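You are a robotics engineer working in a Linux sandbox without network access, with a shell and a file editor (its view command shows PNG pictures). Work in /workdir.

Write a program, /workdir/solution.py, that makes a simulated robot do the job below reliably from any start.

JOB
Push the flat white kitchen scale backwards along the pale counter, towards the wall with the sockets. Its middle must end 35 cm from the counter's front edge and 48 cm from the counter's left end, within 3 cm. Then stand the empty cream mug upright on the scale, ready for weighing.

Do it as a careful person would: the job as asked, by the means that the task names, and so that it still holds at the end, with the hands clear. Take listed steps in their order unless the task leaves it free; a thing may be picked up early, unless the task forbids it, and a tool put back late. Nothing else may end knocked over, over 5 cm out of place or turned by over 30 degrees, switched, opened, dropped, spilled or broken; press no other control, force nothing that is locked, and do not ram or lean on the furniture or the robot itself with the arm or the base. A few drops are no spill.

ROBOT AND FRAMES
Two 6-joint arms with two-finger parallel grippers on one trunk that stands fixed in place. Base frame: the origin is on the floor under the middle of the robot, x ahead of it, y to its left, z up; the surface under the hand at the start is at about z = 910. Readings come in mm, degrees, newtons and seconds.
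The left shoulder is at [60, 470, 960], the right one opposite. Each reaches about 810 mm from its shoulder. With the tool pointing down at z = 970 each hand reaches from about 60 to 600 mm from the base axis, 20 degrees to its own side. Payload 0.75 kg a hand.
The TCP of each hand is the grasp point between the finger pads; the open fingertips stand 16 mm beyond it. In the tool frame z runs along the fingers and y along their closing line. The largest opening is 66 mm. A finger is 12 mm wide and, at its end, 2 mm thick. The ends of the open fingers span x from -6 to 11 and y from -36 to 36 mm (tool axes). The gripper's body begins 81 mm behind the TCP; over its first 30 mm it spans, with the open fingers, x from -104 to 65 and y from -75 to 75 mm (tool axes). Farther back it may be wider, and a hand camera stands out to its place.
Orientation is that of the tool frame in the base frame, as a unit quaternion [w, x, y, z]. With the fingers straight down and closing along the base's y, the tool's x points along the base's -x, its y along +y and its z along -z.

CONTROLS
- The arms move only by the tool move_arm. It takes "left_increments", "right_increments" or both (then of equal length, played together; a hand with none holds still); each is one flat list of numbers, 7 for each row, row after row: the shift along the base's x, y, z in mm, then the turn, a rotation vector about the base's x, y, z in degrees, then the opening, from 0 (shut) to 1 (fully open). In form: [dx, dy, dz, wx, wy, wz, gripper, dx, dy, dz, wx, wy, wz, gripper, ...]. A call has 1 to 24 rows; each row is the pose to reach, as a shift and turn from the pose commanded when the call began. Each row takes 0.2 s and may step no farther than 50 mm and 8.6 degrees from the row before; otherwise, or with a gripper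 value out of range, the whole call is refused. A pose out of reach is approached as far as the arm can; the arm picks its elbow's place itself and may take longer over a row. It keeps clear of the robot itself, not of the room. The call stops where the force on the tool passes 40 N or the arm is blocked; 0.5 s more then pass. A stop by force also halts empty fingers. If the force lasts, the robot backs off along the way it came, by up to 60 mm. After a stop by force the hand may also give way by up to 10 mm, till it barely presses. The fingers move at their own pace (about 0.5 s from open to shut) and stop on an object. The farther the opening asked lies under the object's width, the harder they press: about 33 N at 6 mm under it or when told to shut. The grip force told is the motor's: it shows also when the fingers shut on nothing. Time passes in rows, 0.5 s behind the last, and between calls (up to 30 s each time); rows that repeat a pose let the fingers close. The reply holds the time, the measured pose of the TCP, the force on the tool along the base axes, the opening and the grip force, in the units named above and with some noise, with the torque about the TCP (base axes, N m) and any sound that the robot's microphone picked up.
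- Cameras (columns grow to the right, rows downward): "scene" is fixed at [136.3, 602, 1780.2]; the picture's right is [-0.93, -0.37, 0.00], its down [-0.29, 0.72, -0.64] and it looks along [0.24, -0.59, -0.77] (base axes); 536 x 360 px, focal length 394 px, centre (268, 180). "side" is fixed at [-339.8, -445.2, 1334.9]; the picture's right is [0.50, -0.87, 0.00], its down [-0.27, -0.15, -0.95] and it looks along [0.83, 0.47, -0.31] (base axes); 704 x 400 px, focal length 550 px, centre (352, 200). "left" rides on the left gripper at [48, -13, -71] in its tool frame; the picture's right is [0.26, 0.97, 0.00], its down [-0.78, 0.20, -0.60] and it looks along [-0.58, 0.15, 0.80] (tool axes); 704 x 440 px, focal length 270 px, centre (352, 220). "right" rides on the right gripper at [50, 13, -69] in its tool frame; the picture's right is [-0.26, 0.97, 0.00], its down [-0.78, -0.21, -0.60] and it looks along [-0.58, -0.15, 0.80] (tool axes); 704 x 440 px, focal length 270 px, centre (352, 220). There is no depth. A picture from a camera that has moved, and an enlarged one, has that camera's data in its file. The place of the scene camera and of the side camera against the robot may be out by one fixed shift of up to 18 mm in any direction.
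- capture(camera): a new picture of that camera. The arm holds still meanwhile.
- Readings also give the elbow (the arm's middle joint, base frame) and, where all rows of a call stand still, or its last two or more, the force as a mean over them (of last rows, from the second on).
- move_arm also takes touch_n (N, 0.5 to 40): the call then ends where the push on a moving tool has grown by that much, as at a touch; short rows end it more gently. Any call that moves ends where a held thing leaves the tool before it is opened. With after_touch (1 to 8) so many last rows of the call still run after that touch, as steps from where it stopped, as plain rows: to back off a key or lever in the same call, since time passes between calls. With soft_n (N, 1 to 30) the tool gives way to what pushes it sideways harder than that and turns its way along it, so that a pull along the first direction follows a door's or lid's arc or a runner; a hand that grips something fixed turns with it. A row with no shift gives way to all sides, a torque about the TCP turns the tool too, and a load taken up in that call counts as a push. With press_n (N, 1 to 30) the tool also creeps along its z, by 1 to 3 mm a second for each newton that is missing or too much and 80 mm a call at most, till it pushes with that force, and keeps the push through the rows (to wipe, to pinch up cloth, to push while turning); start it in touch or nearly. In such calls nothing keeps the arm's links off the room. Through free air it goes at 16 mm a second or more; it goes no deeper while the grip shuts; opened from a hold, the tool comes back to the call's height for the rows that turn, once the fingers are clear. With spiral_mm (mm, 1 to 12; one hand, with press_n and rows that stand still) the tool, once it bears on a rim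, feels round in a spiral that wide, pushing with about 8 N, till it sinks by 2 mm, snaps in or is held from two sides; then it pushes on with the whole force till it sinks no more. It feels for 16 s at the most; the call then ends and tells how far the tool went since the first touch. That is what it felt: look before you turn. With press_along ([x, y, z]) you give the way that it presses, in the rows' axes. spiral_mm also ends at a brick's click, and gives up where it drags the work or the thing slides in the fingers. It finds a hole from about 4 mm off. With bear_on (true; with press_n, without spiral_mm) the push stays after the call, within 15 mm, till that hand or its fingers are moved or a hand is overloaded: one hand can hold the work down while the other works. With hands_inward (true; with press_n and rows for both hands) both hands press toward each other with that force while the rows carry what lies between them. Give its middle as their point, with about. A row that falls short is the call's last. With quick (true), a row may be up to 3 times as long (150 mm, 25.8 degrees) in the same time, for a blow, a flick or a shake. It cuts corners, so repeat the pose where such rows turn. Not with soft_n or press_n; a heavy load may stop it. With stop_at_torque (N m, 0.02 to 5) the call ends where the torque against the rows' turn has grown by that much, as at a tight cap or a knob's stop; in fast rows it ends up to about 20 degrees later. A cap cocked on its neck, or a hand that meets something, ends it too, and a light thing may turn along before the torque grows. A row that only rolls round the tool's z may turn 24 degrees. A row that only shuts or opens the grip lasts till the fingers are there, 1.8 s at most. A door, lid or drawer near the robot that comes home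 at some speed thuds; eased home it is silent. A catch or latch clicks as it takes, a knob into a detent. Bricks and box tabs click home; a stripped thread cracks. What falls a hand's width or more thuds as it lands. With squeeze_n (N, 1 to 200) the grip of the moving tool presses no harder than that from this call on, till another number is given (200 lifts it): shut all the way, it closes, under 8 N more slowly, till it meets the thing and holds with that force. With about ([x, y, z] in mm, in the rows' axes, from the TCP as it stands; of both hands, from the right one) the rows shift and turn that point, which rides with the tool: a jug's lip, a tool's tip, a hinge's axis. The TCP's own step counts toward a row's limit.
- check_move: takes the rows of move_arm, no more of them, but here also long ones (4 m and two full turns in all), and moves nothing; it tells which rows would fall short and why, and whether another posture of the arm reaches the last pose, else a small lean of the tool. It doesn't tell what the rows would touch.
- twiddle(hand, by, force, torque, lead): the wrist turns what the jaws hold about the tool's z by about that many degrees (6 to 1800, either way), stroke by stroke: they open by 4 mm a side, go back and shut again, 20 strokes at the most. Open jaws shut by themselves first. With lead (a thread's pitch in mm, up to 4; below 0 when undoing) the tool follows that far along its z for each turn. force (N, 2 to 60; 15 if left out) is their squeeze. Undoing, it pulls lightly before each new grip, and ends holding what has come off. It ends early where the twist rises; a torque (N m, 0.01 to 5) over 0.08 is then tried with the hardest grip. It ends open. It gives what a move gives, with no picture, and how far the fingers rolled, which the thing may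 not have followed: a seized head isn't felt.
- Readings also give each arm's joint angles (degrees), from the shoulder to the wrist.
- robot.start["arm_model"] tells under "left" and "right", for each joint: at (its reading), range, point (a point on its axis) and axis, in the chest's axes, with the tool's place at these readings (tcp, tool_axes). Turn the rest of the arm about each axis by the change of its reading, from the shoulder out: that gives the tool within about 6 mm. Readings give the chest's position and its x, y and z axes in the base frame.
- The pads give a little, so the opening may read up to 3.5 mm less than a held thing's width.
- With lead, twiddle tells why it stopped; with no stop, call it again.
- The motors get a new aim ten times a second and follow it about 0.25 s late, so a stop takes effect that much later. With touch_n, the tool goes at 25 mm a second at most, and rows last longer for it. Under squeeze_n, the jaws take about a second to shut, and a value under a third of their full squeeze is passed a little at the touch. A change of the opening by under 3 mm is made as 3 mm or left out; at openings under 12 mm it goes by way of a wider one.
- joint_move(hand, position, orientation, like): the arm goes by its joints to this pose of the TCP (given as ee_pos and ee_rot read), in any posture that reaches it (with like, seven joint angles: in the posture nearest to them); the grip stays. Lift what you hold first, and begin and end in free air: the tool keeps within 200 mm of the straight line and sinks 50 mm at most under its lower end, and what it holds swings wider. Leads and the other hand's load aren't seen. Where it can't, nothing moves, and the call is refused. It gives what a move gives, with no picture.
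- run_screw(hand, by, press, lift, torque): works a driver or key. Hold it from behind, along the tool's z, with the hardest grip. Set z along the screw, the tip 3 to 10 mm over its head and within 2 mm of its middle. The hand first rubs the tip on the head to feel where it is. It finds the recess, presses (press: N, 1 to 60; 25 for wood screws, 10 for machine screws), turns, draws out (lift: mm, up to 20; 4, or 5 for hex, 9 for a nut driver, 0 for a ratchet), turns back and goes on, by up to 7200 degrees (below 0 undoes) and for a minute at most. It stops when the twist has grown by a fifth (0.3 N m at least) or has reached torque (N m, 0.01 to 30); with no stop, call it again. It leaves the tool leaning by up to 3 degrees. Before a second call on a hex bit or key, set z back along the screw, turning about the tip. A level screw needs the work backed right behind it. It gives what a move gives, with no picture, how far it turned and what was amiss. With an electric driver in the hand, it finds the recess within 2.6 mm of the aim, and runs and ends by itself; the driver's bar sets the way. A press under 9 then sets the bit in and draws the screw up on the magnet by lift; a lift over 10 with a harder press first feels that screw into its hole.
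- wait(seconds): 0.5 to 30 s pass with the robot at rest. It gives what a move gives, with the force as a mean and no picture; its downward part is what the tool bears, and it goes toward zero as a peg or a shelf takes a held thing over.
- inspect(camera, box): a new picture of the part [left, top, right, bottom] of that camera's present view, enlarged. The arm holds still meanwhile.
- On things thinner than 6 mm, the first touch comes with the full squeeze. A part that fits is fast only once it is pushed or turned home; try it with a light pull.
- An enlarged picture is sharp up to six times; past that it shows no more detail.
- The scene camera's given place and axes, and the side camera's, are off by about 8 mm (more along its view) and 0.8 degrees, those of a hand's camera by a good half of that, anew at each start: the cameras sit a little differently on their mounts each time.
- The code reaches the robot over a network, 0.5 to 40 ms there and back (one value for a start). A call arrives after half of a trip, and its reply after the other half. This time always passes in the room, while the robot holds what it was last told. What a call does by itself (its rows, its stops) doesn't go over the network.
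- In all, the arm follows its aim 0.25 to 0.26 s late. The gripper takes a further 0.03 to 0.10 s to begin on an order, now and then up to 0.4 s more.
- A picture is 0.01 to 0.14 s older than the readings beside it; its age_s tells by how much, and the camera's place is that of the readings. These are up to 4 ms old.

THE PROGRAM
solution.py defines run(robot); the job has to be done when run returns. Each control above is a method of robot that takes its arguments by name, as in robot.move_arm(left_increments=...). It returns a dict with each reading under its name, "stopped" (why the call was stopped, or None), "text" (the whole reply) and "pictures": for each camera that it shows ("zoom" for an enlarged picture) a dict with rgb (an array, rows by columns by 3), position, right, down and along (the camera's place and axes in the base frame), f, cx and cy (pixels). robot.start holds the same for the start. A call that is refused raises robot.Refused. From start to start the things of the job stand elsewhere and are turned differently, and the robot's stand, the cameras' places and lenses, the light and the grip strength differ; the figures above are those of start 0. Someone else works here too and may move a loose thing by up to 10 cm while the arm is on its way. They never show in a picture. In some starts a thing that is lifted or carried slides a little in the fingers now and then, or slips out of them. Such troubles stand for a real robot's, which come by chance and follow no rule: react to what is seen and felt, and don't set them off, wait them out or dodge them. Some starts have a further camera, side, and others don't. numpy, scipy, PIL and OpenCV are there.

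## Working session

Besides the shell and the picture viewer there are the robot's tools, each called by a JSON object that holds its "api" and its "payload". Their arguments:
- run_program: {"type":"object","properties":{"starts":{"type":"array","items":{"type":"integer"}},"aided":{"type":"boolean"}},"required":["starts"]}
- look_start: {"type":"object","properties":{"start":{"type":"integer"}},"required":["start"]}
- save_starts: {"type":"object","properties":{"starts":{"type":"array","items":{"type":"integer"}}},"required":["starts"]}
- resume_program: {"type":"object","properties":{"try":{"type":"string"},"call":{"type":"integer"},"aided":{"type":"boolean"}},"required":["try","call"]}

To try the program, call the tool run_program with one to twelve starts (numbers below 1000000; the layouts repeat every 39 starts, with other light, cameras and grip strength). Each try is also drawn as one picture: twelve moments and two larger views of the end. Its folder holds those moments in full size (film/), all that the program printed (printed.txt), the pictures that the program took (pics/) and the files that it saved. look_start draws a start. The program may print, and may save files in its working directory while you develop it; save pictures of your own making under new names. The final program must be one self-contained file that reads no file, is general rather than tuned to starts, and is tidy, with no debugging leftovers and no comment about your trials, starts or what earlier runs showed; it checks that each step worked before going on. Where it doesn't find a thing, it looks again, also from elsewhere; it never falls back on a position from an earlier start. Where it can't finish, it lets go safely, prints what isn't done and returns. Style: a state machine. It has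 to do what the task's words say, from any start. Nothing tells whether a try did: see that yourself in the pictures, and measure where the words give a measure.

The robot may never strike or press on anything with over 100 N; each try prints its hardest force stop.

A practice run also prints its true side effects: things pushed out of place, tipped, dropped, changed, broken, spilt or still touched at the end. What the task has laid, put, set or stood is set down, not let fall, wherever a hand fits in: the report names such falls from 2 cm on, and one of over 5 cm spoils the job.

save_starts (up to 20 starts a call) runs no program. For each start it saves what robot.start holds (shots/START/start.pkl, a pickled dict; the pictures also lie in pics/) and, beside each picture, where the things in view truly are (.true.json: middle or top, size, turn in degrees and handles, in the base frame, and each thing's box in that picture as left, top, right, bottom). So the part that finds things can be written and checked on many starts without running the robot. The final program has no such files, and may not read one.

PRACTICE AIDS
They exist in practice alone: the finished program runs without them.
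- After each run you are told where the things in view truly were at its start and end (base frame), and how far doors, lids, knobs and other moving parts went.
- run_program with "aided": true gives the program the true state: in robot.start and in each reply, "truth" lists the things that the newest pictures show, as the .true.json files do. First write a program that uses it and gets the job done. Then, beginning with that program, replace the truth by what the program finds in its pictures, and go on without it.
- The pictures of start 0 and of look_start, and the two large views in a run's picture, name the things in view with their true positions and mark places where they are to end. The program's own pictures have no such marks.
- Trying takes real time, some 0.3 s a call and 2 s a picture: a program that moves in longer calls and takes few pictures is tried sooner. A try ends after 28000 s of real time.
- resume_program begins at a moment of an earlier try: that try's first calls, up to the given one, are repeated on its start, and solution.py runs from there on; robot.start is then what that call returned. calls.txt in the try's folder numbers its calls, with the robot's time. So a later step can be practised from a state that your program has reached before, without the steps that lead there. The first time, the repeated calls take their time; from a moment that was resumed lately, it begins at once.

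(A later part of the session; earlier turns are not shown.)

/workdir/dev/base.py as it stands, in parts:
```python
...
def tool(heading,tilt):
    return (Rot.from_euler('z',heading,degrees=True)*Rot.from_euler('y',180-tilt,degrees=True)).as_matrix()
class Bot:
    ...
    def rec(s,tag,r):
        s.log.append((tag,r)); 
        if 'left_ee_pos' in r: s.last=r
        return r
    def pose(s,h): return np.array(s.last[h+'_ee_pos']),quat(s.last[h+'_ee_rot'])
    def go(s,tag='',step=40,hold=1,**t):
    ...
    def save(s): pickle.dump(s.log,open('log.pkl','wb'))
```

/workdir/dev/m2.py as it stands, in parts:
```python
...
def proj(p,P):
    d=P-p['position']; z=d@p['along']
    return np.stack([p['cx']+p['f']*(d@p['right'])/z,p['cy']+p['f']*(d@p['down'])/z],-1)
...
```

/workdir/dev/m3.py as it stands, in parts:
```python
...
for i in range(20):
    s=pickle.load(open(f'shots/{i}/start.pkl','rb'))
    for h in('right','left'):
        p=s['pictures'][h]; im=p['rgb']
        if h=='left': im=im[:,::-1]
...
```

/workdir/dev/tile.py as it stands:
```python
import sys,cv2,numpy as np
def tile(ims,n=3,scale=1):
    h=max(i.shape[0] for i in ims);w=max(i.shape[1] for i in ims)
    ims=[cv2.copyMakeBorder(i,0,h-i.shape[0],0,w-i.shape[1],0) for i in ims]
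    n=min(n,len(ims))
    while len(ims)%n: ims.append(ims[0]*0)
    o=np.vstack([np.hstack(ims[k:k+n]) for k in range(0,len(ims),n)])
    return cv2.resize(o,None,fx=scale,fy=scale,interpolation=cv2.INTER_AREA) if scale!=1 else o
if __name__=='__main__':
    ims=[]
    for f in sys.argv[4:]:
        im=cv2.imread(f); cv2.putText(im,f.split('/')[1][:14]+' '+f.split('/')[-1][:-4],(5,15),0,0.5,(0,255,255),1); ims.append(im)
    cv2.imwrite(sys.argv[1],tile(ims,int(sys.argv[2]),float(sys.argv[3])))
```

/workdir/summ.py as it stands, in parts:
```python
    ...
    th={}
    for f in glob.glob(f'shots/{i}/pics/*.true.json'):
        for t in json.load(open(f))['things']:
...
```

View /workdir/v/a.png

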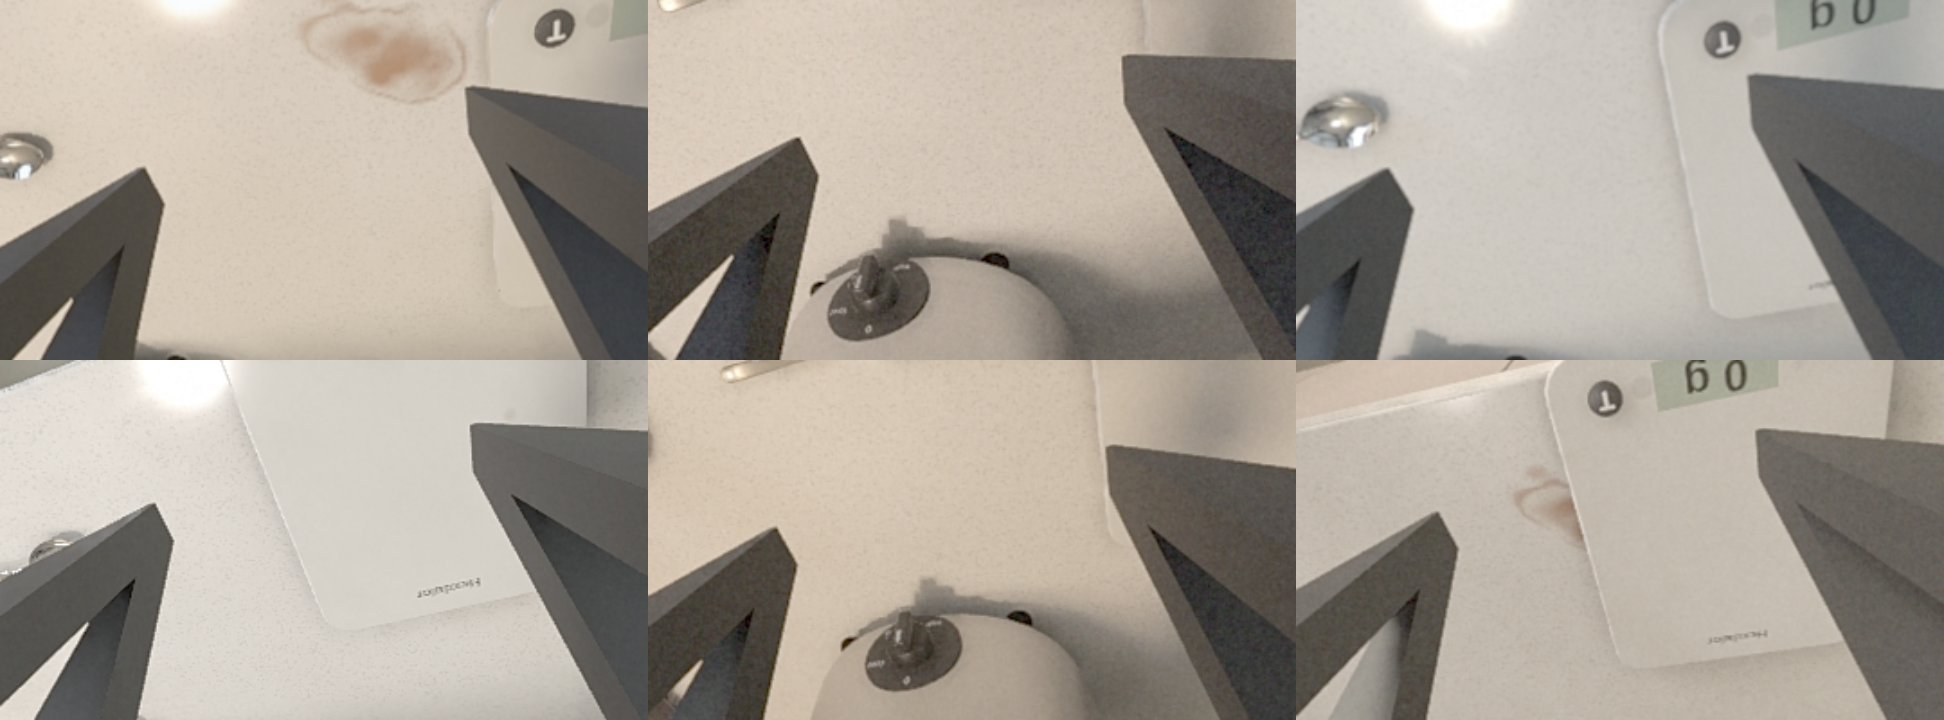

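```bash
cd /workdir; cat > dev/p1_head.py <<'E'
"""Pushes the kitchen scale to its place on the counter, then stands the cream mug on it.

Lengths are in mm and angles in radians, in the base frame unless a name says otherwise.
The arms' readings are a little off, so every contact is aimed from a close picture in which
the thing itself shows how the hand really stands.
"""
from dataclasses import dataclass, replace

import cv2
import numpy as np
from scipy.optimize import least_squares
from scipy.spatial.transform import Rotation

rad = np.radians
UP = np.array([0.0, 0.0, 1.0])

COUNTER_Z = 910.0
GOAL_FROM_CORNER = np.array([350.0, -480.0])
GOAL_TOLERANCE = 30.0

# The scale's own axes: x from the display to the logo, y to the left, origin in its middle.
SCALE_HALF = np.array([110.0, 85.0])
SCALE_CORNER_RADIUS = 20.0
SCALE_Z = COUNTER_Z + 18.0
DISPLAY, DISPLAY_HALF = np.array([-86.0, 0.0]), np.array([12.0, 30.0])
BUTTON, BUTTON_RADIUS = np.array([-86.0, -55.0]), 8.8
LOGO, LOGO_HALF = np.array([92.0, 0.0]), np.array([3.0, 20.5])

MUG_RADIUS, MUG_WALL, MUG_HEIGHT, HANDLE_REACH = 39.0, 4.0, 95.0, 77.0

# Corners of the open finger on the tool's +y side: back root, back tip, front tip, front root.
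FINGER = np.array([[30.0, 61.0, -42.0], [8.0, 33.8, 16.0], [-2.0, 33.8, 16.0], [-24.0, 37.5, -42.0]])
FULL_OPENING = 66.0


# ---------------------------------------------------------------- geometry

def turn(axis, angle):
    """Rotation matrices about the x (0), y (1) or z (2) axis."""
    angle = np.asarray(angle, float)
    i, j = (axis + 1) % 3, (axis + 2) % 3
    m = np.zeros(angle.shape + (3, 3))
    m[..., axis, axis] = 1.0
    m[..., i, i] = m[..., j, j] = np.cos(angle)
    m[..., j, i], m[..., i, j] = np.sin(angle), -np.sin(angle)
    return m


def rotation(vector):
    return Rotation.from_rotvec(vector).as_matrix()


def rotation_vector(matrix):
    return Rotation.from_matrix(matrix).as_rotvec()


def wrap(angle):
    return (angle + np.pi) % (2 * np.pi) - np.pi


def norm(v):
    return np.linalg.norm(v, axis=-1)


def unit(v):
    return v / np.maximum(norm(v), 1e-9)[..., None]


def direction(angle):
    return np.stack([np.cos(angle), np.sin(angle)], -1)


def bearing(v):
    return np.arctan2(v[..., 1], v[..., 0])


def at_height(xy, z):
    xy = np.asarray(xy, float)
    return np.concatenate([xy, np.broadcast_to(z, xy.shape[:-1])[..., None]], -1)


def grid(*axes):
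    return np.stack(np.meshgrid(*axes, indexing="ij"), -1)


def span(half, step):
    count = int(round(half / step))
    return np.arange(-count, count + 1) * float(step)


@dataclass
class Place:
    """A position and a heading on the counter."""
    xy: np.ndarray
    yaw: float = 0.0

    def outward(self, local):
        return self.xy + np.asarray(local) @ turn(2, self.yaw)[:2, :2].T

    def inward(self, xy):
        return (np.asarray(xy) - self.xy) @ turn(2, self.yaw)[:2, :2]

E
cat > dev/p2_view.py <<'E'

# ---------------------------------------------------------------- pictures

@dataclass
class View:
    """A picture with its camera; tone is the logarithm of the colours, which evens out the light."""
    tone: np.ndarray
    position: np.ndarray
    axes: np.ndarray
    focal: float
    centre: np.ndarray
    free: np.ndarray

    @classmethod
    def of(cls, picture):
        tone = np.log(np.asarray(picture["rgb"], np.float32) + 10.0)
        axes = np.array([picture["right"], picture["down"], picture["along"]], float).T
        return cls(tone, np.array(picture["position"], float), rotation(rotation_vector(axes)), picture["f"],
                   np.array([picture["cx"], picture["cy"]]) - 0.5, np.ones(tone.shape[:2], np.float32))

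    def corrected(self, shift, twist):
        return replace(self, position=self.position + shift, axes=rotation(twist) @ self.axes)

    def project(self, points):
        local = (points - self.position) @ self.axes
        return self.centre + self.focal * local[..., :2] / np.maximum(local[..., 2:], 1e-3)

    def sees(self, points):
        return pick(self.free, self.project(points)) > 0.99

    def pixel_size(self, point):
        return float((point - self.position) @ self.axes[:, 2]) / self.focal


def pick(image, pixels):
    """The image's values at these pixels, zero outside it."""
    flat = np.clip(pixels, -1e4, 1e4).reshape(-1, 2).astype(np.float32)
    rows = np.pad(flat, ((0, -len(flat) % 1024), (0, 0))).reshape(-1, 1024, 2)
    values = cv2.remap(image, rows, None, cv2.INTER_LINEAR)
    return values.reshape((-1,) + image.shape[2:])[:len(flat)].reshape(pixels.shape[:-1] + image.shape[2:])


def blur(image, sigma):
    return cv2.GaussianBlur(image, (0, 0), sigma)


def grey(tone):
    return tone.mean(-1)


def green(tone):
    return tone[..., 1] - (tone[..., 0] + tone[..., 2]) / 2


def yellow(tone):
    return (tone[..., 0] + tone[..., 1]) / 2 - tone[..., 2]


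def peak_offset(before, peak, after):
    """Where a parabola through three samples peaks, from the middle one."""
    return np.clip(0.5 * (after - before) / np.maximum(2 * peak - before - after, 1e-9), -0.5, 0.5)


def across(view, points, tangents):
    """Pixels of points on a contour and the contour's normals in the picture."""
    pixels = view.project(points)
    along = unit(view.project(points + 0.5 * tangents) - pixels)
    return pixels, np.stack([along[..., 1], -along[..., 0]], -1)


def steps(image, pixels, normals, width=1.0):
    return pick(image, pixels + width * normals) - pick(image, pixels - width * normals)


def nearest_edges(response, pixels, normals, reach):
    """Where the response peaks along each normal, within reach pixels, and how strongly."""
    offsets = span(reach + 0.5, 0.5)
    values = response(pixels[:, None] + offsets[:, None] * normals[:, None], normals[:, None])
    best = 1 + np.argmax((values * np.exp(-0.5 * (offsets / reach) ** 2))[:, 1:-1], 1)
    before, peak, after = (values[np.arange(len(best)), best + k] for k in (-1, 0, 1))
    return pixels + (offsets[best] + 0.5 * peak_offset(before, peak, after))[:, None] * normals, peak


def finger_contour():
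    """Points and tangents on the fingers' outlines near their tips, the finger to their right."""
    points, tangents = [], []
    for side in (1, -1):
        root, back, front, toe = FINGER * [1, side, 1]
        for a, b, reach in ((back, root, 0.5), (front, back, 0.8), (front, toe, 0.4)):
            sense = side * (1 if b is toe else -1) * (1 if b is not back else 1)
            for share in np.linspace(0.2 if b is back else 0.04, reach, 9):
                points.append(a + share * (b - a))
                tangents.append(sense * unit(b - a))
    return np.array(points), np.array(tangents)


def mount_shift(view):
    """How far a hand's camera (a view in tool axes) is off its mount, from the open fingers; or None."""
    image = grey(blur(view.tone, 1.0))
    points, tangents = finger_contour()
    shifts = grid(*[span(10, 1)] * 3).reshape(-1, 3)
    pixels, normals = across(view, points - shifts[:, None], tangents)
    score = np.minimum(steps(image, pixels, normals, 2.5), 0.6).mean(1)
    shift = shifts[np.argmax(score)]
    for reach in (4, 2):
        pixels, normals = across(view, points - shift, tangents)
        edges, strength = nearest_edges(lambda p, n: steps(image, p, n), pixels, normals, reach)
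        weight = np.clip(strength / 0.3, 0, 1)
        fit = least_squares(lambda s: weight * ((view.project(points - s) - edges) * normals).sum(1),
                            shift, loss="cauchy")
        shift = fit.x
    agree = ((strength > 0.2) & (np.abs(fit.fun) < 1.5)).reshape(6, -1).mean(1)
    return shift if agree.min() > 0.5 and agree.mean() > 0.8 else None

E
cat > dev/p3_scale.py <<'E'

# ---------------------------------------------------------------- finding the scale

def scale_print(local, softness):
    """How dark and how green the scale's top is at these points of it."""
    def box(middle, half):
        return np.prod(1 / (1 + np.exp(np.clip((np.abs(local - middle) - half) / softness, -30, 30))), -1)

    def disc(middle, radius):
        return 1 / (1 + np.exp(np.clip((norm(local - middle) - radius) / softness, -30, 30)))

    display, digits = box(DISPLAY, DISPLAY_HALF), box(DISPLAY, [7.0, 15.0])
    dark = (0.35 * display + 0.4 * digits + 1.2 * disc(BUTTON, BUTTON_RADIUS) - 0.5 * disc(BUTTON, 3.5)
            + 0.35 * box(LOGO, LOGO_HALF))
    return dark.astype(np.float32), display.astype(np.float32)


def correlate(image, template):
    return cv2.matchTemplate(np.ascontiguousarray(image, np.float32), template, cv2.TM_CCOEFF_NORMED)


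def scale_candidates(view, around, reach):
    """Likely places of the scale, by its green display with the dark button beside it."""
    step, middle = 2.5, (DISPLAY + [0.0, -17.0])
    cells = around + grid(span(reach[0], step), span(reach[1], step))
    pixels = view.project(at_height(cells, SCALE_Z))
    tone, free = pick(blur(view.tone, 0.7), pixels), pick(view.free, pixels) > 0.99
    greenness = green(tone) * free
    greenness = blur(greenness, 3.0) - cv2.medianBlur(greenness, 5) * 0 - blur(greenness * free, 16.0) / (blur(free.astype(np.float32), 16.0) + 1e-3)
    greenness *= free
    peaks = np.argwhere((greenness == cv2.dilate(greenness, np.ones((15, 15)))) & (greenness > 0.008))
    peaks = sorted(peaks, key=lambda p: -greenness[tuple(p)])[:25]
    patch = middle + grid(span(17.5, step), span(55, step))
    dark, display = scale_print(patch, 1.0)
    window = middle + grid(span(17.5 + 10, step), span(55 + 20, step)) - DISPLAY
    smooth = blur(view.tone, 0.7)
    found = []
    for peak in peaks:
        yaws = rad(np.arange(-180, 180, 6))
        points = cells[tuple(peak)] + np.einsum("kij,abj->kabi", turn(2, yaws)[:, :2, :2], window)
        tones = pick(smooth, view.project(at_height(points, SCALE_Z)))
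        scores = np.array([correlate(-grey(t), dark) + correlate(green(t), display) for t in tones]) / 2
        k, i, j = np.unravel_index(np.argmax(scores), scores.shape)
        offset = (np.array([i, j]) - (np.array(scores.shape[1:]) - 1) / 2) * step
        found.append((scores[k, i, j], Place(Place(cells[tuple(peak)], yaws[k]).outward(offset - DISPLAY), yaws[k])))
    return sorted(found, key=lambda f: -f[0])


# Marks on the scale's top: middle, height over the top, half size of the patch round it.
SCALE_MARKS = ((DISPLAY + [0, 28], 0.0, (17, 9)), (DISPLAY - [0, 26], 0.0, (17, 7.5)),
               (BUTTON, 1.8, (13, 13)), (LOGO, 0.0, (9, 30)))


def match_mark(view, place, mark, reach):
    """The pixel at which one of the scale's marks lies, and how well it matches."""
    middle, height, half = mark
    point = at_height(place.outward(middle), SCALE_Z + height)
    size = view.pixel_size(point)
    if size <= 0:
        return None, 0.0
    step = 0.5
    softness = max(0.35, 0.55 * size)
    window = middle + grid(span(half[0] + reach, step), span(half[1] + reach, step))
    pixels = view.project(at_height(place.outward(window), SCALE_Z + height))
    inside = pick(view.free, pixels) > 0.99
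    dark, _ = scale_print(middle + grid(span(half[0], step), span(half[1], step)), softness)
    image = blur(-grey(pick(view.tone, pixels)), 1.0 if height or middle is not LOGO else 2.0)
    scores = correlate(image, dark)
    scores[cv2.matchTemplate((~inside).astype(np.float32), np.ones_like(dark), cv2.TM_CCORR) > 0.5] = -1
    i, j = np.unravel_index(np.argmax(scores), scores.shape)
    if not (0 < i < len(scores) - 1 and 0 < j < len(scores[0]) - 1):
        return None, 0.0
    cell = np.array([i + peak_offset(*scores[i - 1:i + 2, j]), j + peak_offset(*scores[i, j - 1:j + 2])])
    local = middle + (cell - (np.array(scores.shape) - 1) / 2) * step
    return view.project(at_height(place.outward(local), SCALE_Z + height)), scores[i, j]


def fit_scale(view, place, slack):
    """Refines the scale's place and the camera's height and tilt together."""
    def unpack(p):
        return view.corrected(p[3] * UP, [p[4], p[5], 0.0]), Place(p[:2], p[2])

    def errors(p):
        seen, where = unpack(p)
        misses = [(seen.project(at_height(where.outward(mark[0]), SCALE_Z + mark[1])) - pixel) / noise
                  for mark, pixel, noise in matches]
        return np.concatenate(misses + [p[3:] / slack])

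    p = np.array([*place.xy, place.yaw, 0.0, 0.0, 0.0])
    for reaches in ((7, 7, 7, 0), (3, 3, 3, 22), (2, 2, 2, 3)):
        seen, where = unpack(p)
        matches = []
        for mark, reach in zip(SCALE_MARKS, reaches):
            pixel, score = match_mark(seen, where, mark, reach) if reach else (None, 0.0)
            if score > 0.6:
                size = seen.pixel_size(at_height(where.xy, SCALE_Z))
                matches.append((mark, pixel, 0.2 + 0.1 / size))
        if len(matches) < 2:
            return None
        fit = least_squares(errors, p, x_scale=[1, 1, 0.01, 1, 0.01, 0.01])
        p = fit.x
    return unpack(p) + (matches, fit)

E
cat > dev/t1.py <<'E'
import pickle,json,glob,time
exec(''.join(open(f'dev/{n}.py').read() for n in('p1_head','p2_view','p3_scale')))
np.set_printoptions(precision=1,suppress=True,linewidth=200)
def quat(q): return Rotation.from_quat([q[1],q[2],q[3],q[0]]).as_matrix()
for i in range(20):
    s=pickle.load(open(f'shots/{i}/start.pkl','rb'))
    T=[t for f in glob.glob(f'shots/{i}/pics/*.true.json') for t in json.load(open(f))['things'] if t['name']=='kitchen scale'][0]
    out=f'{i:2d}'
    for h in('right','left','scene','side'):
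        v=View.of(s['pictures'][h]); t0=time.time()
        if h in('right','left'):
            R=quat(s[h+'_ee_rot']); P=np.array(s[h+'_ee_pos'])
            sh=mount_shift(replace(v,position=(v.position-P)@R,axes=R.T@v.axes))
            out+=f' |{h[0]} {sh}'
            if sh is not None: v=v.corrected(R@sh,[0,0,0])
        else: out+=f' |{h}'
        c=scale_candidates(v,np.array([450,0]),(250,500))
        if c:
            out+=f' {c[0][0]:.2f}/{c[1][0] if len(c)>1 else 0:.2f}'
            if c[0][0]>.5:
                f=fit_scale(v,c[0][1],np.array([6,rad(3),rad(3)]) if h in('right','left') else np.array([12,rad(.6),rad(.6)]))
                if f: out+=f' n{len(f[2])} {f[1].xy-T["centre"][:2]} {np.degrees(f[1].yaw):.1f}'+(f' c{f[3].x[3:]*[1,57.3,57.3]}' if h in('right','left') else '')
    print(out)
E
time python3 dev/t1.py
```

```text
 0 |r None 0.83/0.58 n4 [-8.9  8. ] 2.6 c[ 6.7 -2.1  0.6] |l None 0.47/0.46 |scene 0.87/0.57 n2 [ -9.3 -38.6] 1.0 |side 0.88/0.59 n4 [  3.3 -11.7] 1.0
 1 |r None 0.81/0.81 n3 [-11.4   4.5] -1.5 c[-4.9 -2.2  2. ] |l None 0.53/0.50 |scene 0.83/0.83 n4 [ 3.2 -3.1] -0.4 |side 0.89/0.48 n4 [ 0.5 10.1] -0.3
 2 |r None 0.72/0.57 n3 [ 4.9 -6.8] -0.7 c[ 0.2 -2.3 -0.4] |l None 0.82/0.82 n3 [ -2.1 -15.6] 0.5 c[-4.3 -1.   2.1] |scene 0.94/0.54 n4 [ 11.3 -10.5] 0.7 |side 0.92/0.59 n4 [12.9 -9.1] 0.0
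 3 |r None 0.44/0.41 |l None 0.45/0.42 |scene 0.87/0.56 n4 [-15.8 -20.2] 0.3 |side 0.82/0.56 n4 [-4.  -7.4] -0.0
 4 |r None 0.87/0.46 n3 [-8.4  1.2] -0.1 c[-6.2  0.6  1.6] |l None 0.87/0.56 n3 [-17.9 -22.8] -5.2 c[ 1.1 -3.  -0.3] |scene 0.56/0.55 |side 0.89/0.54 n4 [5.5 2.4] 0.0
 5 |r None 0.81/0.59 n4 [-4.9 14.8] 3.7 c[6.2 0.1 0.5] |l None 0.52/0.47 |scene 0.63/0.57 |side 0.89/0.51 n4 [5.8 9.8] 0.3
 6 |r None 0.80/0.49 n4 [-2.2 31.9] 3.5 c[-15.8   7.7   1.8] |l None 0.42/0.41 |scene 0.89/0.56 n4 [ 18.4 -10.3] 1.1 |side 0.92/0.56 n4 [ 5.2 10.5] -0.3
 7 |r None 0.45/0.39 |l None 0.47/0.44 |scene 0.93/0.58 n4 [ 17.4 -21.4] 0.3 |side 0.91/0.52 n4 [-6.  -8.4] 0.3
 8 |r None 0.86/0.48 n4 [ 2.1 -0.1] -2.4 c[ 6.5 -0.2  0.8] |l None 0.55/0.54 n2 [ 16.3 -18.8] -0.2 c[ 3.1 -5.1 -0.9] |scene 0.57/0.55 |side 0.89/0.52 n4 [-1.5  8.4] 0.1
 9 |r None 0.54/0.54 |l None 0.57/0.54 |scene 0.61/0.57 |side 0.92/0.49 n4 [-13.6  -2.7] 0.1
10 |r None 0.86/0.53 n4 [ 0.5 -9. ] -1.6 c[-0.5 -1.6 -3.3] |l None 0.50/0.50 |scene 0.59/0.51 n3 [-21.4   5.1] 0.1 |side 0.92/0.63 n3 [-23.6 -15. ] -0.0
11 |r None 0.75/0.59 n3 [-0.1 -4. ] 2.6 c[-2.2 -1.1  0.2] |l None 0.51/0.51 n2 [-162.3  109.6] -131.3 c[-3.4 -0.1  2. ] |scene 0.86/0.61 n4 [  6.4 -16.2] 0.6 |side 0.87/0.56 n4 [  0. -15.] 0.2
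12 |r None 0.73/0.73 n2 [-12.9  12.1] -1.0 c[-5.  -1.4  0.5] |l None 0.44/0.44 |scene 0.92/0.63 n4 [ -9.8 -32.2] -0.0 |side 0.92/0.56 n4 [  0.5 -17.2] 0.1
13 |r None 0.80/0.50 n3 [22.8 -9.2] -1.7 c[ 2.8  3.1 -2. ] |l None 0.51/0.51 |scene 0.82/0.56 n4 [19.2  1.9] -0.1 |side 0.84/0.52 n4 [-5.4 13.4] -0.3
14 |r None 0.87/0.47 n3 [10.1 10.3] -2.4 c[-0.2  2.  -0.8] |l None 0.50/0.49 |scene 0.62/0.57 |side 0.92/0.57 n4 [-11.6   4. ] 0.3
15 |r None 0.47/0.47 |l None 0.46/0.43 |scene 0.92/0.63 n4 [-10.1 -27.3] -0.0 |side 0.90/0.90 n4 [-4.3 15. ] 1.6
16 |r None 0.91/0.45 n4 [ 7.6 -6. ] 1.8 c[12.1 -1.2  0. ] |l None 0.49/0.49 |scene 0.88/0.55 n4 [ -0.7 -15.6] 0.7 |side 0.91/0.58 n4 [-1.5 -6.6] 0.7
17 |r None 0.53/0.48 |l None 0.51/0.50 |scene 0.85/0.51 n4 [-6.6 -8.1] -0.8 |side 0.89/0.51 n4 [-7.1  3.6] 0.2
18 |r None 0.82/0.58 n4 [-10.3   8.8] 1.6 c[ 3.3  0.2 -1.2] |l None 0.54/0.51 |scene 0.58/0.56 |side 0.93/0.60 n3 [  2.9 -24.9] 0.4
19 |r None 0.88/0.46 n4 [ 3.  -0.1] -0.8 c[9.5 2.2 2.5] |l None 0.45/0.44 |scene 0.88/0.55 n4 [-9.8 -5.2] 0.1 |side 0.93/0.54 n4 [ 4.  -0.9] 0.8
real	1m14.145s
user	1m12.990s
sys	0m1.286s
```

```bash
cd /workdir; python3 - <<'E'
s=open('dev/p2_view.py').read()
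s=s.replace("sense = side * (1 if b is toe else -1) * (1 if b is not back else 1)","sense = -side if b is toe else side")
open('dev/p2_view.py','w').write(s)
E
cat > dev/t2.py <<'E'
import pickle,json,glob,time
exec(''.join(open(f'dev/{n}.py').read() for n in('p1_head','p2_view','p3_scale')))
np.set_printoptions(precision=2,suppress=True,linewidth=200)
def quat(q): return Rotation.from_quat([q[1],q[2],q[3],q[0]]).as_matrix()
data=[]
for i in range(20):
    s=pickle.load(open(f'shots/{i}/start.pkl','rb'))
    for h in('right','left'):
        v=View.of(s['pictures'][h])
        R=quat(s[h+'_ee_rot']); P=np.array(s[h+'_ee_pos'])
        v=replace(v,position=(v.position-P)@R,axes=R.T@v.axes)
        sh=mount_shift(v); print(i,h,sh,end=' | ')
        if sh is not None: data.append((v,sh))
    print()
S=np.array([d[1] for d in data]); print(len(S),S.mean(0),S.std(0))
# refine the finger model
F0=FINGER.copy()
for it in range(3):
    obs=[]
    for v,sh in data:
        im=grey(blur(v.tone,1.0)); pts,tg=finger_contour(); px,n=across(v,pts-sh,tg)
        e,st=nearest_edges(lambda p,n:steps(im,p,n),px,n,4); obs.append((e,n,np.clip(st/.3,0,1)))
    def res(p):
        FINGER[:]=F0; FINGER[0,1]+=p[0]; FINGER[3,0]+=p[1]; FINGER[2,0]+=p[2]; FINGER[0,0]+=p[3]; FINGER[3,1]+=p[4]
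        pts,_=finger_contour()
        return np.concatenate([w*((v.project(pts-p[5+3*k:8+3*k])-e)*n).sum(1) for k,((v,_),(e,n,w)) in enumerate(zip(data,obs))]+[p[:5]*.3])
    f=least_squares(res,np.r_[np.zeros(5),np.array([d[1] for d in data]).ravel()],loss='cauchy'); res(f.x)
    data=[(v,f.x[5+3*k:8+3*k]) for k,(v,_) in enumerate(data)]
    print(FINGER.tolist(),np.median(abs(f.fun)),f.x[5:].reshape(-1,3).mean(0))
E
time python3 dev/t2.py
```

```text
0 right None | 0 left None | 
1 right None | 1 left None | 
2 right None | 2 left None | 
3 right None | 3 left None | 
4 right None | 4 left None | 
5 right None | 5 left None | 
6 right None | 6 left None | 
7 right None | 7 left None | 
8 right None | 8 left None | 
9 right None | 9 left None | 
10 right None | 10 left None | 
11 right None | 11 left None | 
12 right None | 12 left None | 
13 right None | 13 left None | 
14 right None | 14 left None | 
15 right None | 15 left None | 
16 right None | 16 left None | 
17 right None | 17 left None | 
18 right None | 18 left None | 
19 right None | 19 left None | 
0 nan nan
[[30.0, 61.0, -42.0], [8.0, 33.8, 16.0], [-2.0, 33.8, 16.0], [-24.0, 37.5, -42.0]] 0.0 [nan nan nan]
[[30.0, 61.0, -42.0], [8.0, 33.8, 16.0], [-2.0, 33.8, 16.0], [-24.0, 37.5, -42.0]] 0.0 [nan nan nan]
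[[30.0, 61.0, -42.0], [8.0, 33.8, 16.0], [-2.0, 33.8, 16.0], [-24.0, 37.5, -42.0]] 0.0 [nan nan nan]/workdir/dev/t2.py:15: RuntimeWarning: Mean of empty slice.
  S=np.array([d[1] for d in data]); print(len(S),S.mean(0),S.std(0))
numpy/_core/_methods.py:144: RuntimeWarning: invalid value encountered in scalar divide
  ret = ret.dtype.type(ret / rcount)
numpy/_core/_methods.py:222: RuntimeWarning: Degrees of freedom <= 0 for slice
  ret = _var(a, axis=axis, dtype=dtype, out=out, ddof=ddof,
numpy/_core/_methods.py:180: RuntimeWarning: invalid value encountered in divide
  arrmean = um.true_divide(arrmean, div, out=arrmean,
numpy/_core/_methods.py:214: RuntimeWarning: invalid value encountered in scalar divide
  ret = ret.dtype.type(ret / rcount)
/workdir/dev/t2.py:29: RuntimeWarning: Mean of empty slice.
  print(FINGER.tolist(),np.median(abs(f.fun)),f.x[5:].reshape(-1,3).mean(0))
numpy/_core/_methods.py:136: RuntimeWarning: invalid value encountered in divide
  ret = um.true_divide(

real	0m3.681s
user	0m3.331s
sys	0m0.589s
```

```bash
cd /workdir; cat > dev/t3.py <<'E'
import pickle,json,glob,time,sys
sys.path.insert(0,'dev')
from tile import tile
exec(''.join(open(f'dev/{n}.py').read() for n in('p1_head','p2_view','p3_scale')))
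def quat(q): return Rotation.from_quat([q[1],q[2],q[3],q[0]]).as_matrix()
ims=[]
for i,h in((3,'right'),(7,'right'),(8,'left')):
    s=pickle.load(open(f'shots/{i}/start.pkl','rb'))
    v=View.of(s['pictures'][h])
    R=quat(s[h+'_ee_rot']); P=np.array(s[h+'_ee_pos'])
    v=replace(v,position=(v.position-P)@R,axes=R.T@v.axes)
    im=s['pictures'][h]['rgb'][...,::-1].copy()
    px,n=across(v,*finger_contour())
    for a,b in zip(px,n):
        cv2.line(im,tuple(a.astype(int)),tuple((a+6*b).astype(int)),(0,255,0)); cv2.circle(im,tuple(a.astype(int)),1,(0,0,255))
    ims.append(im[60:360,100:650])
cv2.imwrite('v/a.png',tile(ims,3))
E
python3 dev/t3.py
```

```text
(no output)
```

View /workdir/v/a.png

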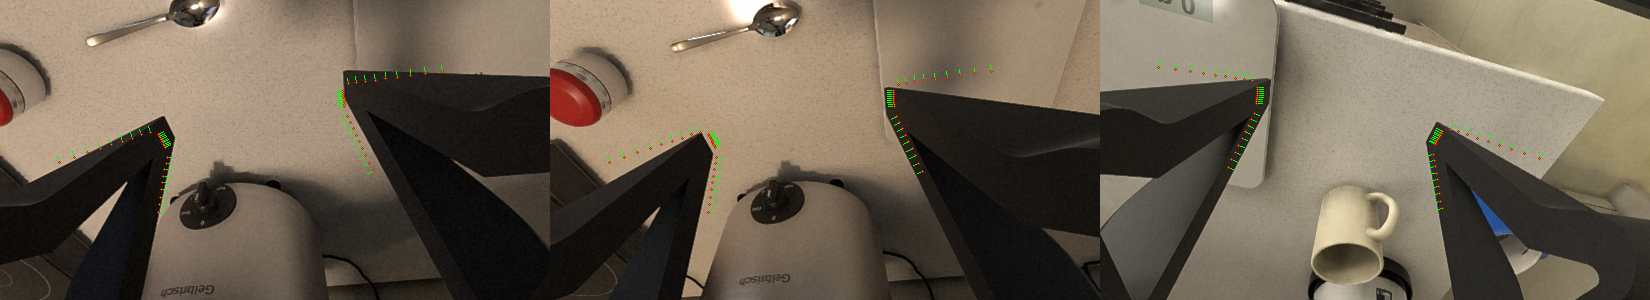

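```bash
cd /workdir; sed -i 's/FINGER = np.array(\[\[30.0, 61.0/FINGER = np.array([[24.5, 61.0/' dev/p1_head.py; sed -i 's/print(i,h,sh,end=.*/print(i,h[0],sh,end=" | ")/; s/^    print()$/    pass/' dev/t2.py; python3 dev/t2.py 2>&1 | tail -8
```

```text
/workdir/dev/t2.py:29: RuntimeWarning: Mean of empty slice.
  print(FINGER.tolist(),np.median(abs(f.fun)),f.x[5:].reshape(-1,3).mean(0))
numpy/_core/_methods.py:136: RuntimeWarning: invalid value encountered in divide
  ret = um.true_divide(
0 r None | 0 l None | 1 r None | 1 l None | 2 r None | 2 l None | 3 r None | 3 l None | 4 r None | 4 l None | 5 r None | 5 l None | 6 r None | 6 l None | 7 r None | 7 l None | 8 r None | 8 l None | 9 r None | 9 l None | 10 r None | 10 l None | 11 r None | 11 l None | 12 r None | 12 l None | 13 r None | 13 l None | 14 r None | 14 l None | 15 r None | 15 l None | 16 r None | 16 l None | 17 r None | 17 l None | 18 r None | 18 l None | 19 r None | 19 l None | 0 nan nan
[[24.5, 61.0, -42.0], [8.0, 33.8, 16.0], [-2.0, 33.8, 16.0], [-24.0, 37.5, -42.0]] 0.0 [nan nan nan]
[[24.5, 61.0, -42.0], [8.0, 33.8, 16.0], [-2.0, 33.8, 16.0], [-24.0, 37.5, -42.0]] 0.0 [nan nan nan]
[[24.5, 61.0, -42.0], [8.0, 33.8, 16.0], [-2.0, 33.8, 16.0], [-24.0, 37.5, -42.0]] 0.0 [nan nan nan]
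```

```bash
cd /workdir; cat > dev/t2.py <<'E'
import pickle,json,glob,time
exec(''.join(open(f'dev/{n}.py').read() for n in('p1_head','p2_view','p3_scale')))
np.set_printoptions(precision=2,suppress=True,linewidth=200)
def quat(q): return Rotation.from_quat([q[1],q[2],q[3],q[0]]).as_matrix()
views=[]
for i in range(20):
    s=pickle.load(open(f'shots/{i}/start.pkl','rb'))
    for h in('right','left'):
        v=View.of(s['pictures'][h])
        R=quat(s[h+'_ee_rot']); P=np.array(s[h+'_ee_pos'])
        views.append((i,h,replace(v,position=(v.position-P)@R,axes=R.T@v.axes)))
def coarse(v):
    image = grey(blur(v.tone, 1.0)); points, tangents = finger_contour()
    shifts = grid(*[span(10, 1)] * 3).reshape(-1, 3)
    pixels, normals = across(v, points - shifts[:, None], tangents)
    return shifts[np.argmax(np.minimum(steps(image, pixels, normals, 4), 0.6).mean(1))]
data=[(v,coarse(v)) for i,h,v in views if h=='right' or i in(1,2,4,5,8,9,10,11,13)]
F0=FINGER.copy(); p0=np.zeros(5)
for reach in (15,10,6,3):
    obs=[]
    for v,sh in data:
        im=grey(blur(v.tone,1.0)); pts,tg=finger_contour(); px,n=across(v,pts-sh,tg)
        e,st=nearest_edges(lambda p,n:steps(im,p,n),px,n,reach); obs.append((e,n,np.clip(st/.3,0,1)))
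    def res(p):
        FINGER[:]=F0; FINGER[0,1]+=p[0]; FINGER[3,0]+=p[1]; FINGER[2,0]+=p[2]; FINGER[0,0]+=p[3]; FINGER[3,1]+=p[4]
        pts,_=finger_contour()
        return np.concatenate([w*((v.project(pts-p[5+3*k:8+3*k])-e)*n).sum(1) for k,((v,_),(e,n,w)) in enumerate(zip(data,obs))]+[p[:5]*.1])
    f=least_squares(res,np.r_[p0,np.array([d[1] for d in data]).ravel()],loss='cauchy',max_nfev=40); res(f.x); p0=f.x[:5]
    data=[(v,f.x[5+3*k:8+3*k]) for k,(v,_) in enumerate(data)]
    print(FINGER.round(1).tolist(),np.median(abs(f.fun)),f.x[5:].reshape(-1,3).mean(0),f.x[5:].reshape(-1,3).std(0))
print(np.median(abs(f.fun[:-5]).reshape(len(data),6,-1),axis=(0,2)))
print([(i,h[0],mount_shift(v)) for i,h,v in views if mount_shift(v) is None])
E
python3 dev/t2.py 2>&1 | tail -8
```

```text
[[17.6, 66.6, -42.0], [8.0, 33.8, 16.0], [-2.4, 33.8, 16.0], [-23.7, 39.7, -42.0]] 0.24734740001144834 [-0.34  0.54 -4.24] [4.18 2.22 5.03]
[[17.9, 64.7, -42.0], [8.0, 33.8, 16.0], [-2.6, 33.8, 16.0], [-23.3, 39.4, -42.0]] 0.23851625813647556 [-0.35  0.53 -4.23] [4.18 2.22 5.04]
[[17.9, 64.7, -42.0], [8.0, 33.8, 16.0], [-2.6, 33.8, 16.0], [-23.2, 39.4, -42.0]] 0.24680470966150309 [-0.36  0.54 -4.24] [4.17 2.22 5.04]
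[[17.8, 65.0, -42.0], [8.0, 33.8, 16.0], [-2.6, 33.8, 16.0], [-23.3, 39.4, -42.0]] 0.24178845386207487 [-0.36  0.53 -4.23] [4.18 2.22 5.03]
[0.37 0.25 0.16 0.42 0.19 0.19]
[(1, 'l', None), (9, 'l', None), (10, 'l', None), (11, 'r', None), (14, 'r', None)]
```

```bash
cd /workdir; cat >> dev/t2.py <<'E'
for i,h,v in views:
    s=mount_shift(v); print(i,h[0],None if s is None else s.round(1),end=' | ')
E
python3 dev/t2.py 2>&1 | tail -1
```

```text
0 r [-6.3 -3.9 -8.5] | 0 l [ 6.3 -4.3 -4.9] | 1 r [ 1.9  0.7 -3.4] | 1 l None | 2 r [ 2.8 -0.8 -3.9] | 2 l [  8.3   0.9 -10.6] | 3 r [-2.3 -1.7 -7.2] | 3 l [-4.9 -7.3 -0.1] | 4 r [-5.   5.2  6.9] | 4 l [  7.2   4.1 -11.9] | 5 r [-0.5 -1.2 -8.3] | 5 l [ 3.5 -2.  -6.4] | 6 r [ 0.9 -2.6  0.2] | 6 l [ 1.6 -3.2 -2. ] | 7 r [ 0.3  2.9 -0.9] | 7 l [-0.1 -1.4  6.6] | 8 r [-0.2  1.3 -6.3] | 8 l [  3.1  -1.3 -11.8] | 9 r [-3.7  0.7  2.9] | 9 l None | 10 r [-5.8 -0.2 -2.9] | 10 l None | 11 r None | 11 l [ 3.2  1.7 -2.3] | 12 r [-0.6  2.3  1.5] | 12 l [-1.5  0.6  0.4] | 13 r [ 4.8  3.9 -7.5] | 13 l [-6.8  1.5  0.4] | 14 r None | 14 l [-3.9  4.9  3.6] | 15 r [-3.3  0.  -1.8] | 15 l [ 6.1 -5.9 -0.7] | 16 r [  4.1   1.  -10.5] | 16 l [ 1.5 -2.8 -7.1] | 17 r [-2.1 -1.1 -6.3] | 17 l [-1.7 -2.1  2.7] | 18 r [-8.8 -0.2 -4.1] | 18 l [ 0.8 -4.1 -5.8] | 19 r [ 1.5 -1.2 -6.2] | 19 l [  2.3   1.6 -10.1] | 
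```

```bash
cd /workdir; python3 - <<'E'
s=open('dev/p1_head.py').read()
s=s.replace("FINGER = np.array([[24.5, 61.0, -42.0], [8.0, 33.8, 16.0], [-2.0, 33.8, 16.0], [-24.0, 37.5, -42.0]])","FINGER = np.array([[18.0, 63.0, -42.0], [8.4, 33.0, 16.0], [-2.0, 33.0, 16.0], [-23.0, 38.5, -42.0]])")
open('dev/p1_head.py','w').write(s)
s=open('dev/p2_view.py').read()
s=s.replace("grid(*[span(10, 1)] * 3)","grid(span(14, 1.25), span(12, 1.25), span(16, 2))").replace("pixels, normals, 2.5), 0.6)","pixels, normals, 3.5), 0.6)")
open('dev/p2_view.py','w').write(s)
E
python3 dev/t2.py 2>&1 | tail -4 | head -3
cat dev/base.py > solution.py; cat >> solution.py <<'E'
def run(robot):
    b=Bot(robot)
    try:
        b.go('a',right=([400,-385,1000],tool(0,15),1),hold=2)
        b.go('a',right=([400,-385,975],tool(0,15),1),hold=2)
        aim=np.zeros(3); p0=b.pose('right')[0]
        def mv(d,n=1,hold=1,**kw):
            nonlocal aim
            d=np.array(d,float); aim=aim+d
            r=b.rec('s',robot.move_arm(right_increments=[float(x) for k in list(range(1,n+1))+[n]*hold for x in (*(d*k/n),0,0,0,1)],**kw))
            print(d,'t',r['clock'],'off',np.array(r['right_ee_pos'])-p0-aim,'z',r['right_ee_pos'][2],'F',r['right_force'],np.array(r['right_joint angles'])[[0,1,3,4,5,6]],r['stopped'])
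        for d in [0,0,-2,-2,2,2,2,2,0,-2,-2,-2,-2]: mv([0,0,d])
        r=b.rec('w',robot.wait(seconds=3)); print('wait',np.array(r['right_ee_pos'])-p0-aim,r['right_force'])
        for d in [-30,-30,3,3,30,30]: mv([d,0,0],3)
        mv([-50,0,0],3)
        mv([0,0,-30],4)
        for k in range(7): mv([0,0,-4])
        mv([0,0,30],3)
        mv([0,0,-40],10,0,touch_n=4)
        mv([0,0,0])
        mv([0,0,5])
        mv([0,0,30],3)
    finally: b.save()
E
```

```text
[[18.2, 64.2, -42.0], [8.4, 33.0, 16.0], [-1.9, 33.0, 16.0], [-22.7, 38.6, -42.0]] 0.24017308550532765 [-0.91  0.4  -2.08] [4.08 2.23 4.91]
[0.37 0.26 0.16 0.41 0.19 0.18]
[(1, 'l', None), (9, 'l', None), (10, 'l', None), (11, 'r', None), (14, 'r', None)]
```

{"api": "run_program", "payload": {"starts": [1]}}

```text
start 1: the program ran to its end; ended at 43 s after 36 calls; force stops 0; side effects: none; picture: runs/004_start1/film.png
truly, at the start (base frame, mm): kitchen scale middle [443.0, -26.0, 919.0], turned -90.0 degrees; tea counter worktop top [579.0, -400.0, 910.0], turned -90.0 degrees; mug middle [397.0, 129.0, 957.0], turned -165.0 degrees; kitchen scale tare button middle [357.0, -81.0, 929.0], slid to -0.0 (shut 0.0, open 2.0); teaspoon middle [370.0, -450.0, 917.0], turned 90.0 degrees; mug middle [500.0, 268.0, 957.0], turned 90.0 degrees; kettle switch middle [573.0, 133.0, 948.0], turned to 0.0 degrees (shut 0.0, open 14.0); electric cooking pot heat dial middle [553.0, -460.0, 962.0], turned to 210.0 degrees (shut 210.0, open 0.0); kettle lid middle [671.0, 185.0, 1125.0], turned to -0.0 degrees (shut 0.0, open 82.0); top tea counter drawer middle [516.0, 38.0, 787.0], slid to 0.0 (shut 0.0, open 475.0); kettle middle [670.0, 157.0, 1024.0], turned -90.0 degrees
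truly, at the end (base frame, mm): kitchen scale middle [443.0, -26.0, 919.0], turned -90.0 degrees; tea counter worktop top [579.0, -400.0, 910.0], turned -90.0 degrees; mug middle [397.0, 129.0, 957.0], turned -165.0 degrees; teaspoon middle [384.0, -450.0, 917.0], turned 90.0 degrees; electric cooking pot heat dial middle [553.0, -460.0, 962.0], turned to 210.0 degrees (shut 210.0, open 0.0); dial middle [380.0, -620.0, 958.0], turned to 0.0 degrees (shut 0.0, open 355.0); kitchen timer middle [380.0, -620.0, 927.0], turned -90.0 degrees; kitchen scale tare button middle [357.0, -81.0, 929.0], slid to -0.0 (shut 0.0, open 2.0); mug middle [500.0, 268.0, 957.0], turned 90.0 degrees; electric cooking pot middle [683.0, -460.0, 1005.0], turned -90.0 degrees; electric cooking pot lid middle [683.0, -460.0, 1125.0], turned -90.0 degrees; kettle switch middle [573.0, 133.0, 948.0], turned to 0.0 degrees (shut 0.0, open 14.0); kettle lid middle [671.0, 185.0, 1125.0], turned to -0.0 degrees (shut 0.0, open 82.0); kettle middle [670.0, 157.0, 1024.0], turned -90.0 degrees; top tea counter drawer middle [516.0, 38.0, 787.0], slid to 0.0 (shut 0.0, open 475.0)
truly, parts that move: kitchen scale tare button slides from 0 (shut) to 2 (open) mm: -0 at the start, -0 to -0 on the way, -0 at the end; kettle switch turns from 0 (shut) to 14 (open) degrees: 0 at the start, 0 to 0 on the way, 0 at the end; electric cooking pot heat dial turns from 210 (shut) to 0 (open) degrees: 210 at the start, 210 to 210 on the way, 210 at the end; kettle lid turns from 0 (shut) to 82 (open) degrees: -0 at the start, -0 to -0 on the way, -0 at the end; top tea counter drawer slides from 0 (shut) to 475 (open) mm: 0 at the start, 0 to 0 on the way, 0 at the end; dial turns from 0 (shut) to 355 (open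) degrees: 0 at the start, 0 to 0 on the way, 0 at the end; left tea counter cupboard door turns from 0 (shut) to 94 (open) degrees: 0 at the start, 0 to 0 on the way, 0 at the end
 6.4] [ 16.1  -9.  117.7  -4.8  55.7  18. ] None
wait [-0.1 -0.3  1.7] [3.8, 1.0, 7.3]
[-30.   0.   0.] t 20.6 off [ 1.  -0.5 -5.8] z 970.1 F [16.4, 3.3, 2.4] [ 17.8 -13.  123.   -5.3  55.8  19.9] None
[-30.   0.   0.] t 22.0 off [ 2.   1.1 -3.6] z 972.3 F [14.2, 3.2, 1.0] [ 20.2 -18.6 127.8  -6.1  56.3  22.7] None
[3. 0. 0.] t 23.3 off [-1.   0.6 -3.8] z 972.1 F [2.9, 3.2, -2.2] [ 20.2 -18.6 127.8  -6.1  56.4  22.7] None
[3. 0. 0.] t 24.7 off [-3.5 -1.1 -4.2] z 971.7 F [-6.4, -0.6, -6.1] [ 19.8 -18.6 127.9  -6.1  56.3  22.4] None
[30.  0.  0.] t 26.0 off [-5.8 -1.3 -2.7] z 973.2 F [-12.0, -2.9, -3.6] [ 17.7 -13.8 123.2  -5.5  55.7  20. ] None
[30.  0.  0.] t 27.3 off [-6.3 -1.9 -2.8] z 973.1 F [-13.6, -2.4, -2.8] [ 15.9  -8.4 117.9  -4.9  55.5  17.9] None
[-50.   0.   0.] t 28.7 off [ 1.  -0.9 -4.1] z 971.8 F [15.2, 2.6, 0.3] [ 18.7 -15.9 125.4  -5.6  55.9  21. ] None
[  0.   0. -30.] t 30.2 off [ 0.  -1.2  4. ] z 949.9 F [0.5, 0.5, 7.5] [ 18.7 -15.2 129.5  -6.1  49.9  21.7] None
[ 0.  0. -4.] t 31.2 off [-0.2 -1.5  3.8] z 945.7 F [1.1, -0.2, 8.5] [ 18.7 -14.8 130.   -6.2  49.   21.9] None
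[ 0.  0. -4.] t 32.1 off [-0.7 -0.7  4.5] z 942.4 F [2.8, -0.6, 6.8] [ 18.9 -14.5 130.5  -6.4  48.3  22.3] None
[ 0.  0. -4.] t 33.0 off [-0.4  0.1  4.4] z 938.3 F [1.4, 0.6, 7.9] [ 19.  -14.  130.9  -6.5  47.4  22.6] None
[ 0.  0. -4.] t 34.0 off [0.6 0.1 6.5] z 936.4 F [0.3, -0.4, 12.9] [ 19.  -13.9 131.3  -6.8  46.5  22.7] None
[ 0.  0. -4.] t 34.9 off [ 2.4  0.2 10.2] z 936.1 F [-0.4, 0.1, 18.7] [ 19.  -13.9 131.5  -7.1  45.7  22.8] None
[ 0.  0. -4.] t 35.9 off [ 3.8  0.1 13.8] z 935.7 F [0.8, 0.0, 27.9] [ 19.  -13.9 131.7  -7.4  44.9  23.2] None
[ 0.  0. -4.] t 36.8 off [ 5.6  0.1 17.8] z 935.7 F [-3.3, 1.3, 32.9] [ 19.  -13.8 131.9  -7.7  44.1  23.4] None
[ 0.  0. 30.] t 38.2 off [-4.9 -1.6 -8.2] z 939.7 F [-0.4, 1.1, -11.2] [ 19.1 -13.9 130.   -6.4  50.3  22.6] None
[  0.   0. -40.] t 39.4 off [-1.6 -0.2 32.2] z 940.1 F [-1.9, -0.1, -1.8] [ 19.1 -13.8 130.2  -6.4  49.1  22.6] stopped in row 4 (right hand): the force on the tool changed by as much as was asked; the commanded pose now lies on the row's line, as far along as the tool got
[0. 0. 0.] t 40.4 off [-1.6 -0.2 32.2] z 940.1 F [-1.6, 1.2, -2.1] [ 19.1 -13.8 130.2  -6.4  49.1  22.6] None
[0. 0. 5.] t 41.3 off [-3.7 -1.7 26.9] z 939.8 F [3.6, 1.6, -5.0] [ 18.9 -13.9 130.1  -6.4  49.8  22.4] None
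[ 0.  0. 30.] t 42.7 off [-3.2 -1.8 23.2] z 966.1 F [1.0, -0.1, -11.3] [ 18.9 -15.7 126.3  -5.9  55.9  21.9] None
```

```bash
cd /workdir; head -17 runs/004_start1/printed.txt
```

```text
a right t 2.4 err [-1.1  0.5 -0.8] [0.3 1.  0.2] F [15.3, 5.0, 4.0] w 66.0 None []
a right t 3.5 err [ 0.2 -0.9  4.9] [ 0.4 -1.   0.3] F [5.7, 0.3, 6.5] w 66.0 None []
[0. 0. 0.] t 4.5 off [0. 0. 0.] z 979.9 F [6.7, 1.0, 5.4] [ 16.1  -9.  117.2  -4.8  56.5  18. ] None
[0. 0. 0.] t 5.4 off [ 0.  -0.1  0. ] z 979.9 F [6.3, 1.1, 5.6] [ 16.1  -9.  117.2  -4.8  56.5  18. ] None
[ 0.  0. -2.] t 6.3 off [-0.6 -0.1  0.6] z 978.5 F [6.1, 0.2, 5.8] [ 16.1  -9.  117.5  -4.8  56.1  18. ] None
[ 0.  0. -2.] t 7.3 off [-0.1 -0.2  1.7] z 977.6 F [3.7, 2.0, 6.6] [ 16.1  -9.  117.7  -4.8  55.7  18. ] None
[0. 0. 2.] t 8.2 off [-0.1 -0.2 -0.3] z 977.6 F [0.2, -0.4, 1.6] [ 16.1  -9.  117.7  -4.8  55.7  18. ] None
[0. 0. 2.] t 9.2 off [-1.1 -0.4 -2.5] z 977.4 F [0.9, -1.4, -0.8] [ 16.1  -9.  117.7  -4.8  56.   18. ] None
[0. 0. 2.] t 10.1 off [-2.7 -0.7 -5.1] z 976.8 F [-5.4, -1.9, -6.0] [ 16.1  -9.  117.7  -4.8  56.5  18. ] None
[0. 0. 2.] t 11.1 off [-3.3 -1.2 -6.3] z 977.6 F [-7.3, -1.7, -7.3] [ 16.1  -9.  117.6  -4.8  56.9  18. ] None
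[0. 0. 0.] t 12.0 off [-3.3 -1.2 -6.3] z 977.6 F [-7.0, -2.1, -7.3] [ 16.1  -9.  117.6  -4.8  56.9  18. ] None
[ 0.  0. -2.] t 12.9 off [-3.3 -1.2 -4.3] z 977.6 F [-3.2, -0.2, -0.7] [ 16.1  -9.  117.6  -4.8  56.9  18. ] None
[ 0.  0. -2.] t 13.9 off [-1.8 -0.6 -2. ] z 977.9 F [1.2, 0.6, 0.9] [ 16.1  -9.  117.6  -4.8  56.5  18. ] None
[ 0.  0. -2.] t 14.8 off [-0.4 -0.3  0.2] z 978.1 F [4.7, 1.0, 6.5] [ 16.1  -9.  117.6  -4.8  56.   18. ] None
[ 0.  0. -2.] t 15.8 off [-0.1 -0.3  1.7] z 977.6 F [4.4, 1.8, 6.4] [ 16.1  -9.  117.7  -4.8  55.7  18. ] None
wait [-0.1 -0.3  1.7] [3.8, 1.0, 7.3]
[-30.   0.   0.] t 20.6 off [ 1.  -0.5 -5.8] z 970.1 F [16.4, 3.3, 2.4] [ 17.8 -13.  123.   -5.3  55.8  19.9] None
```

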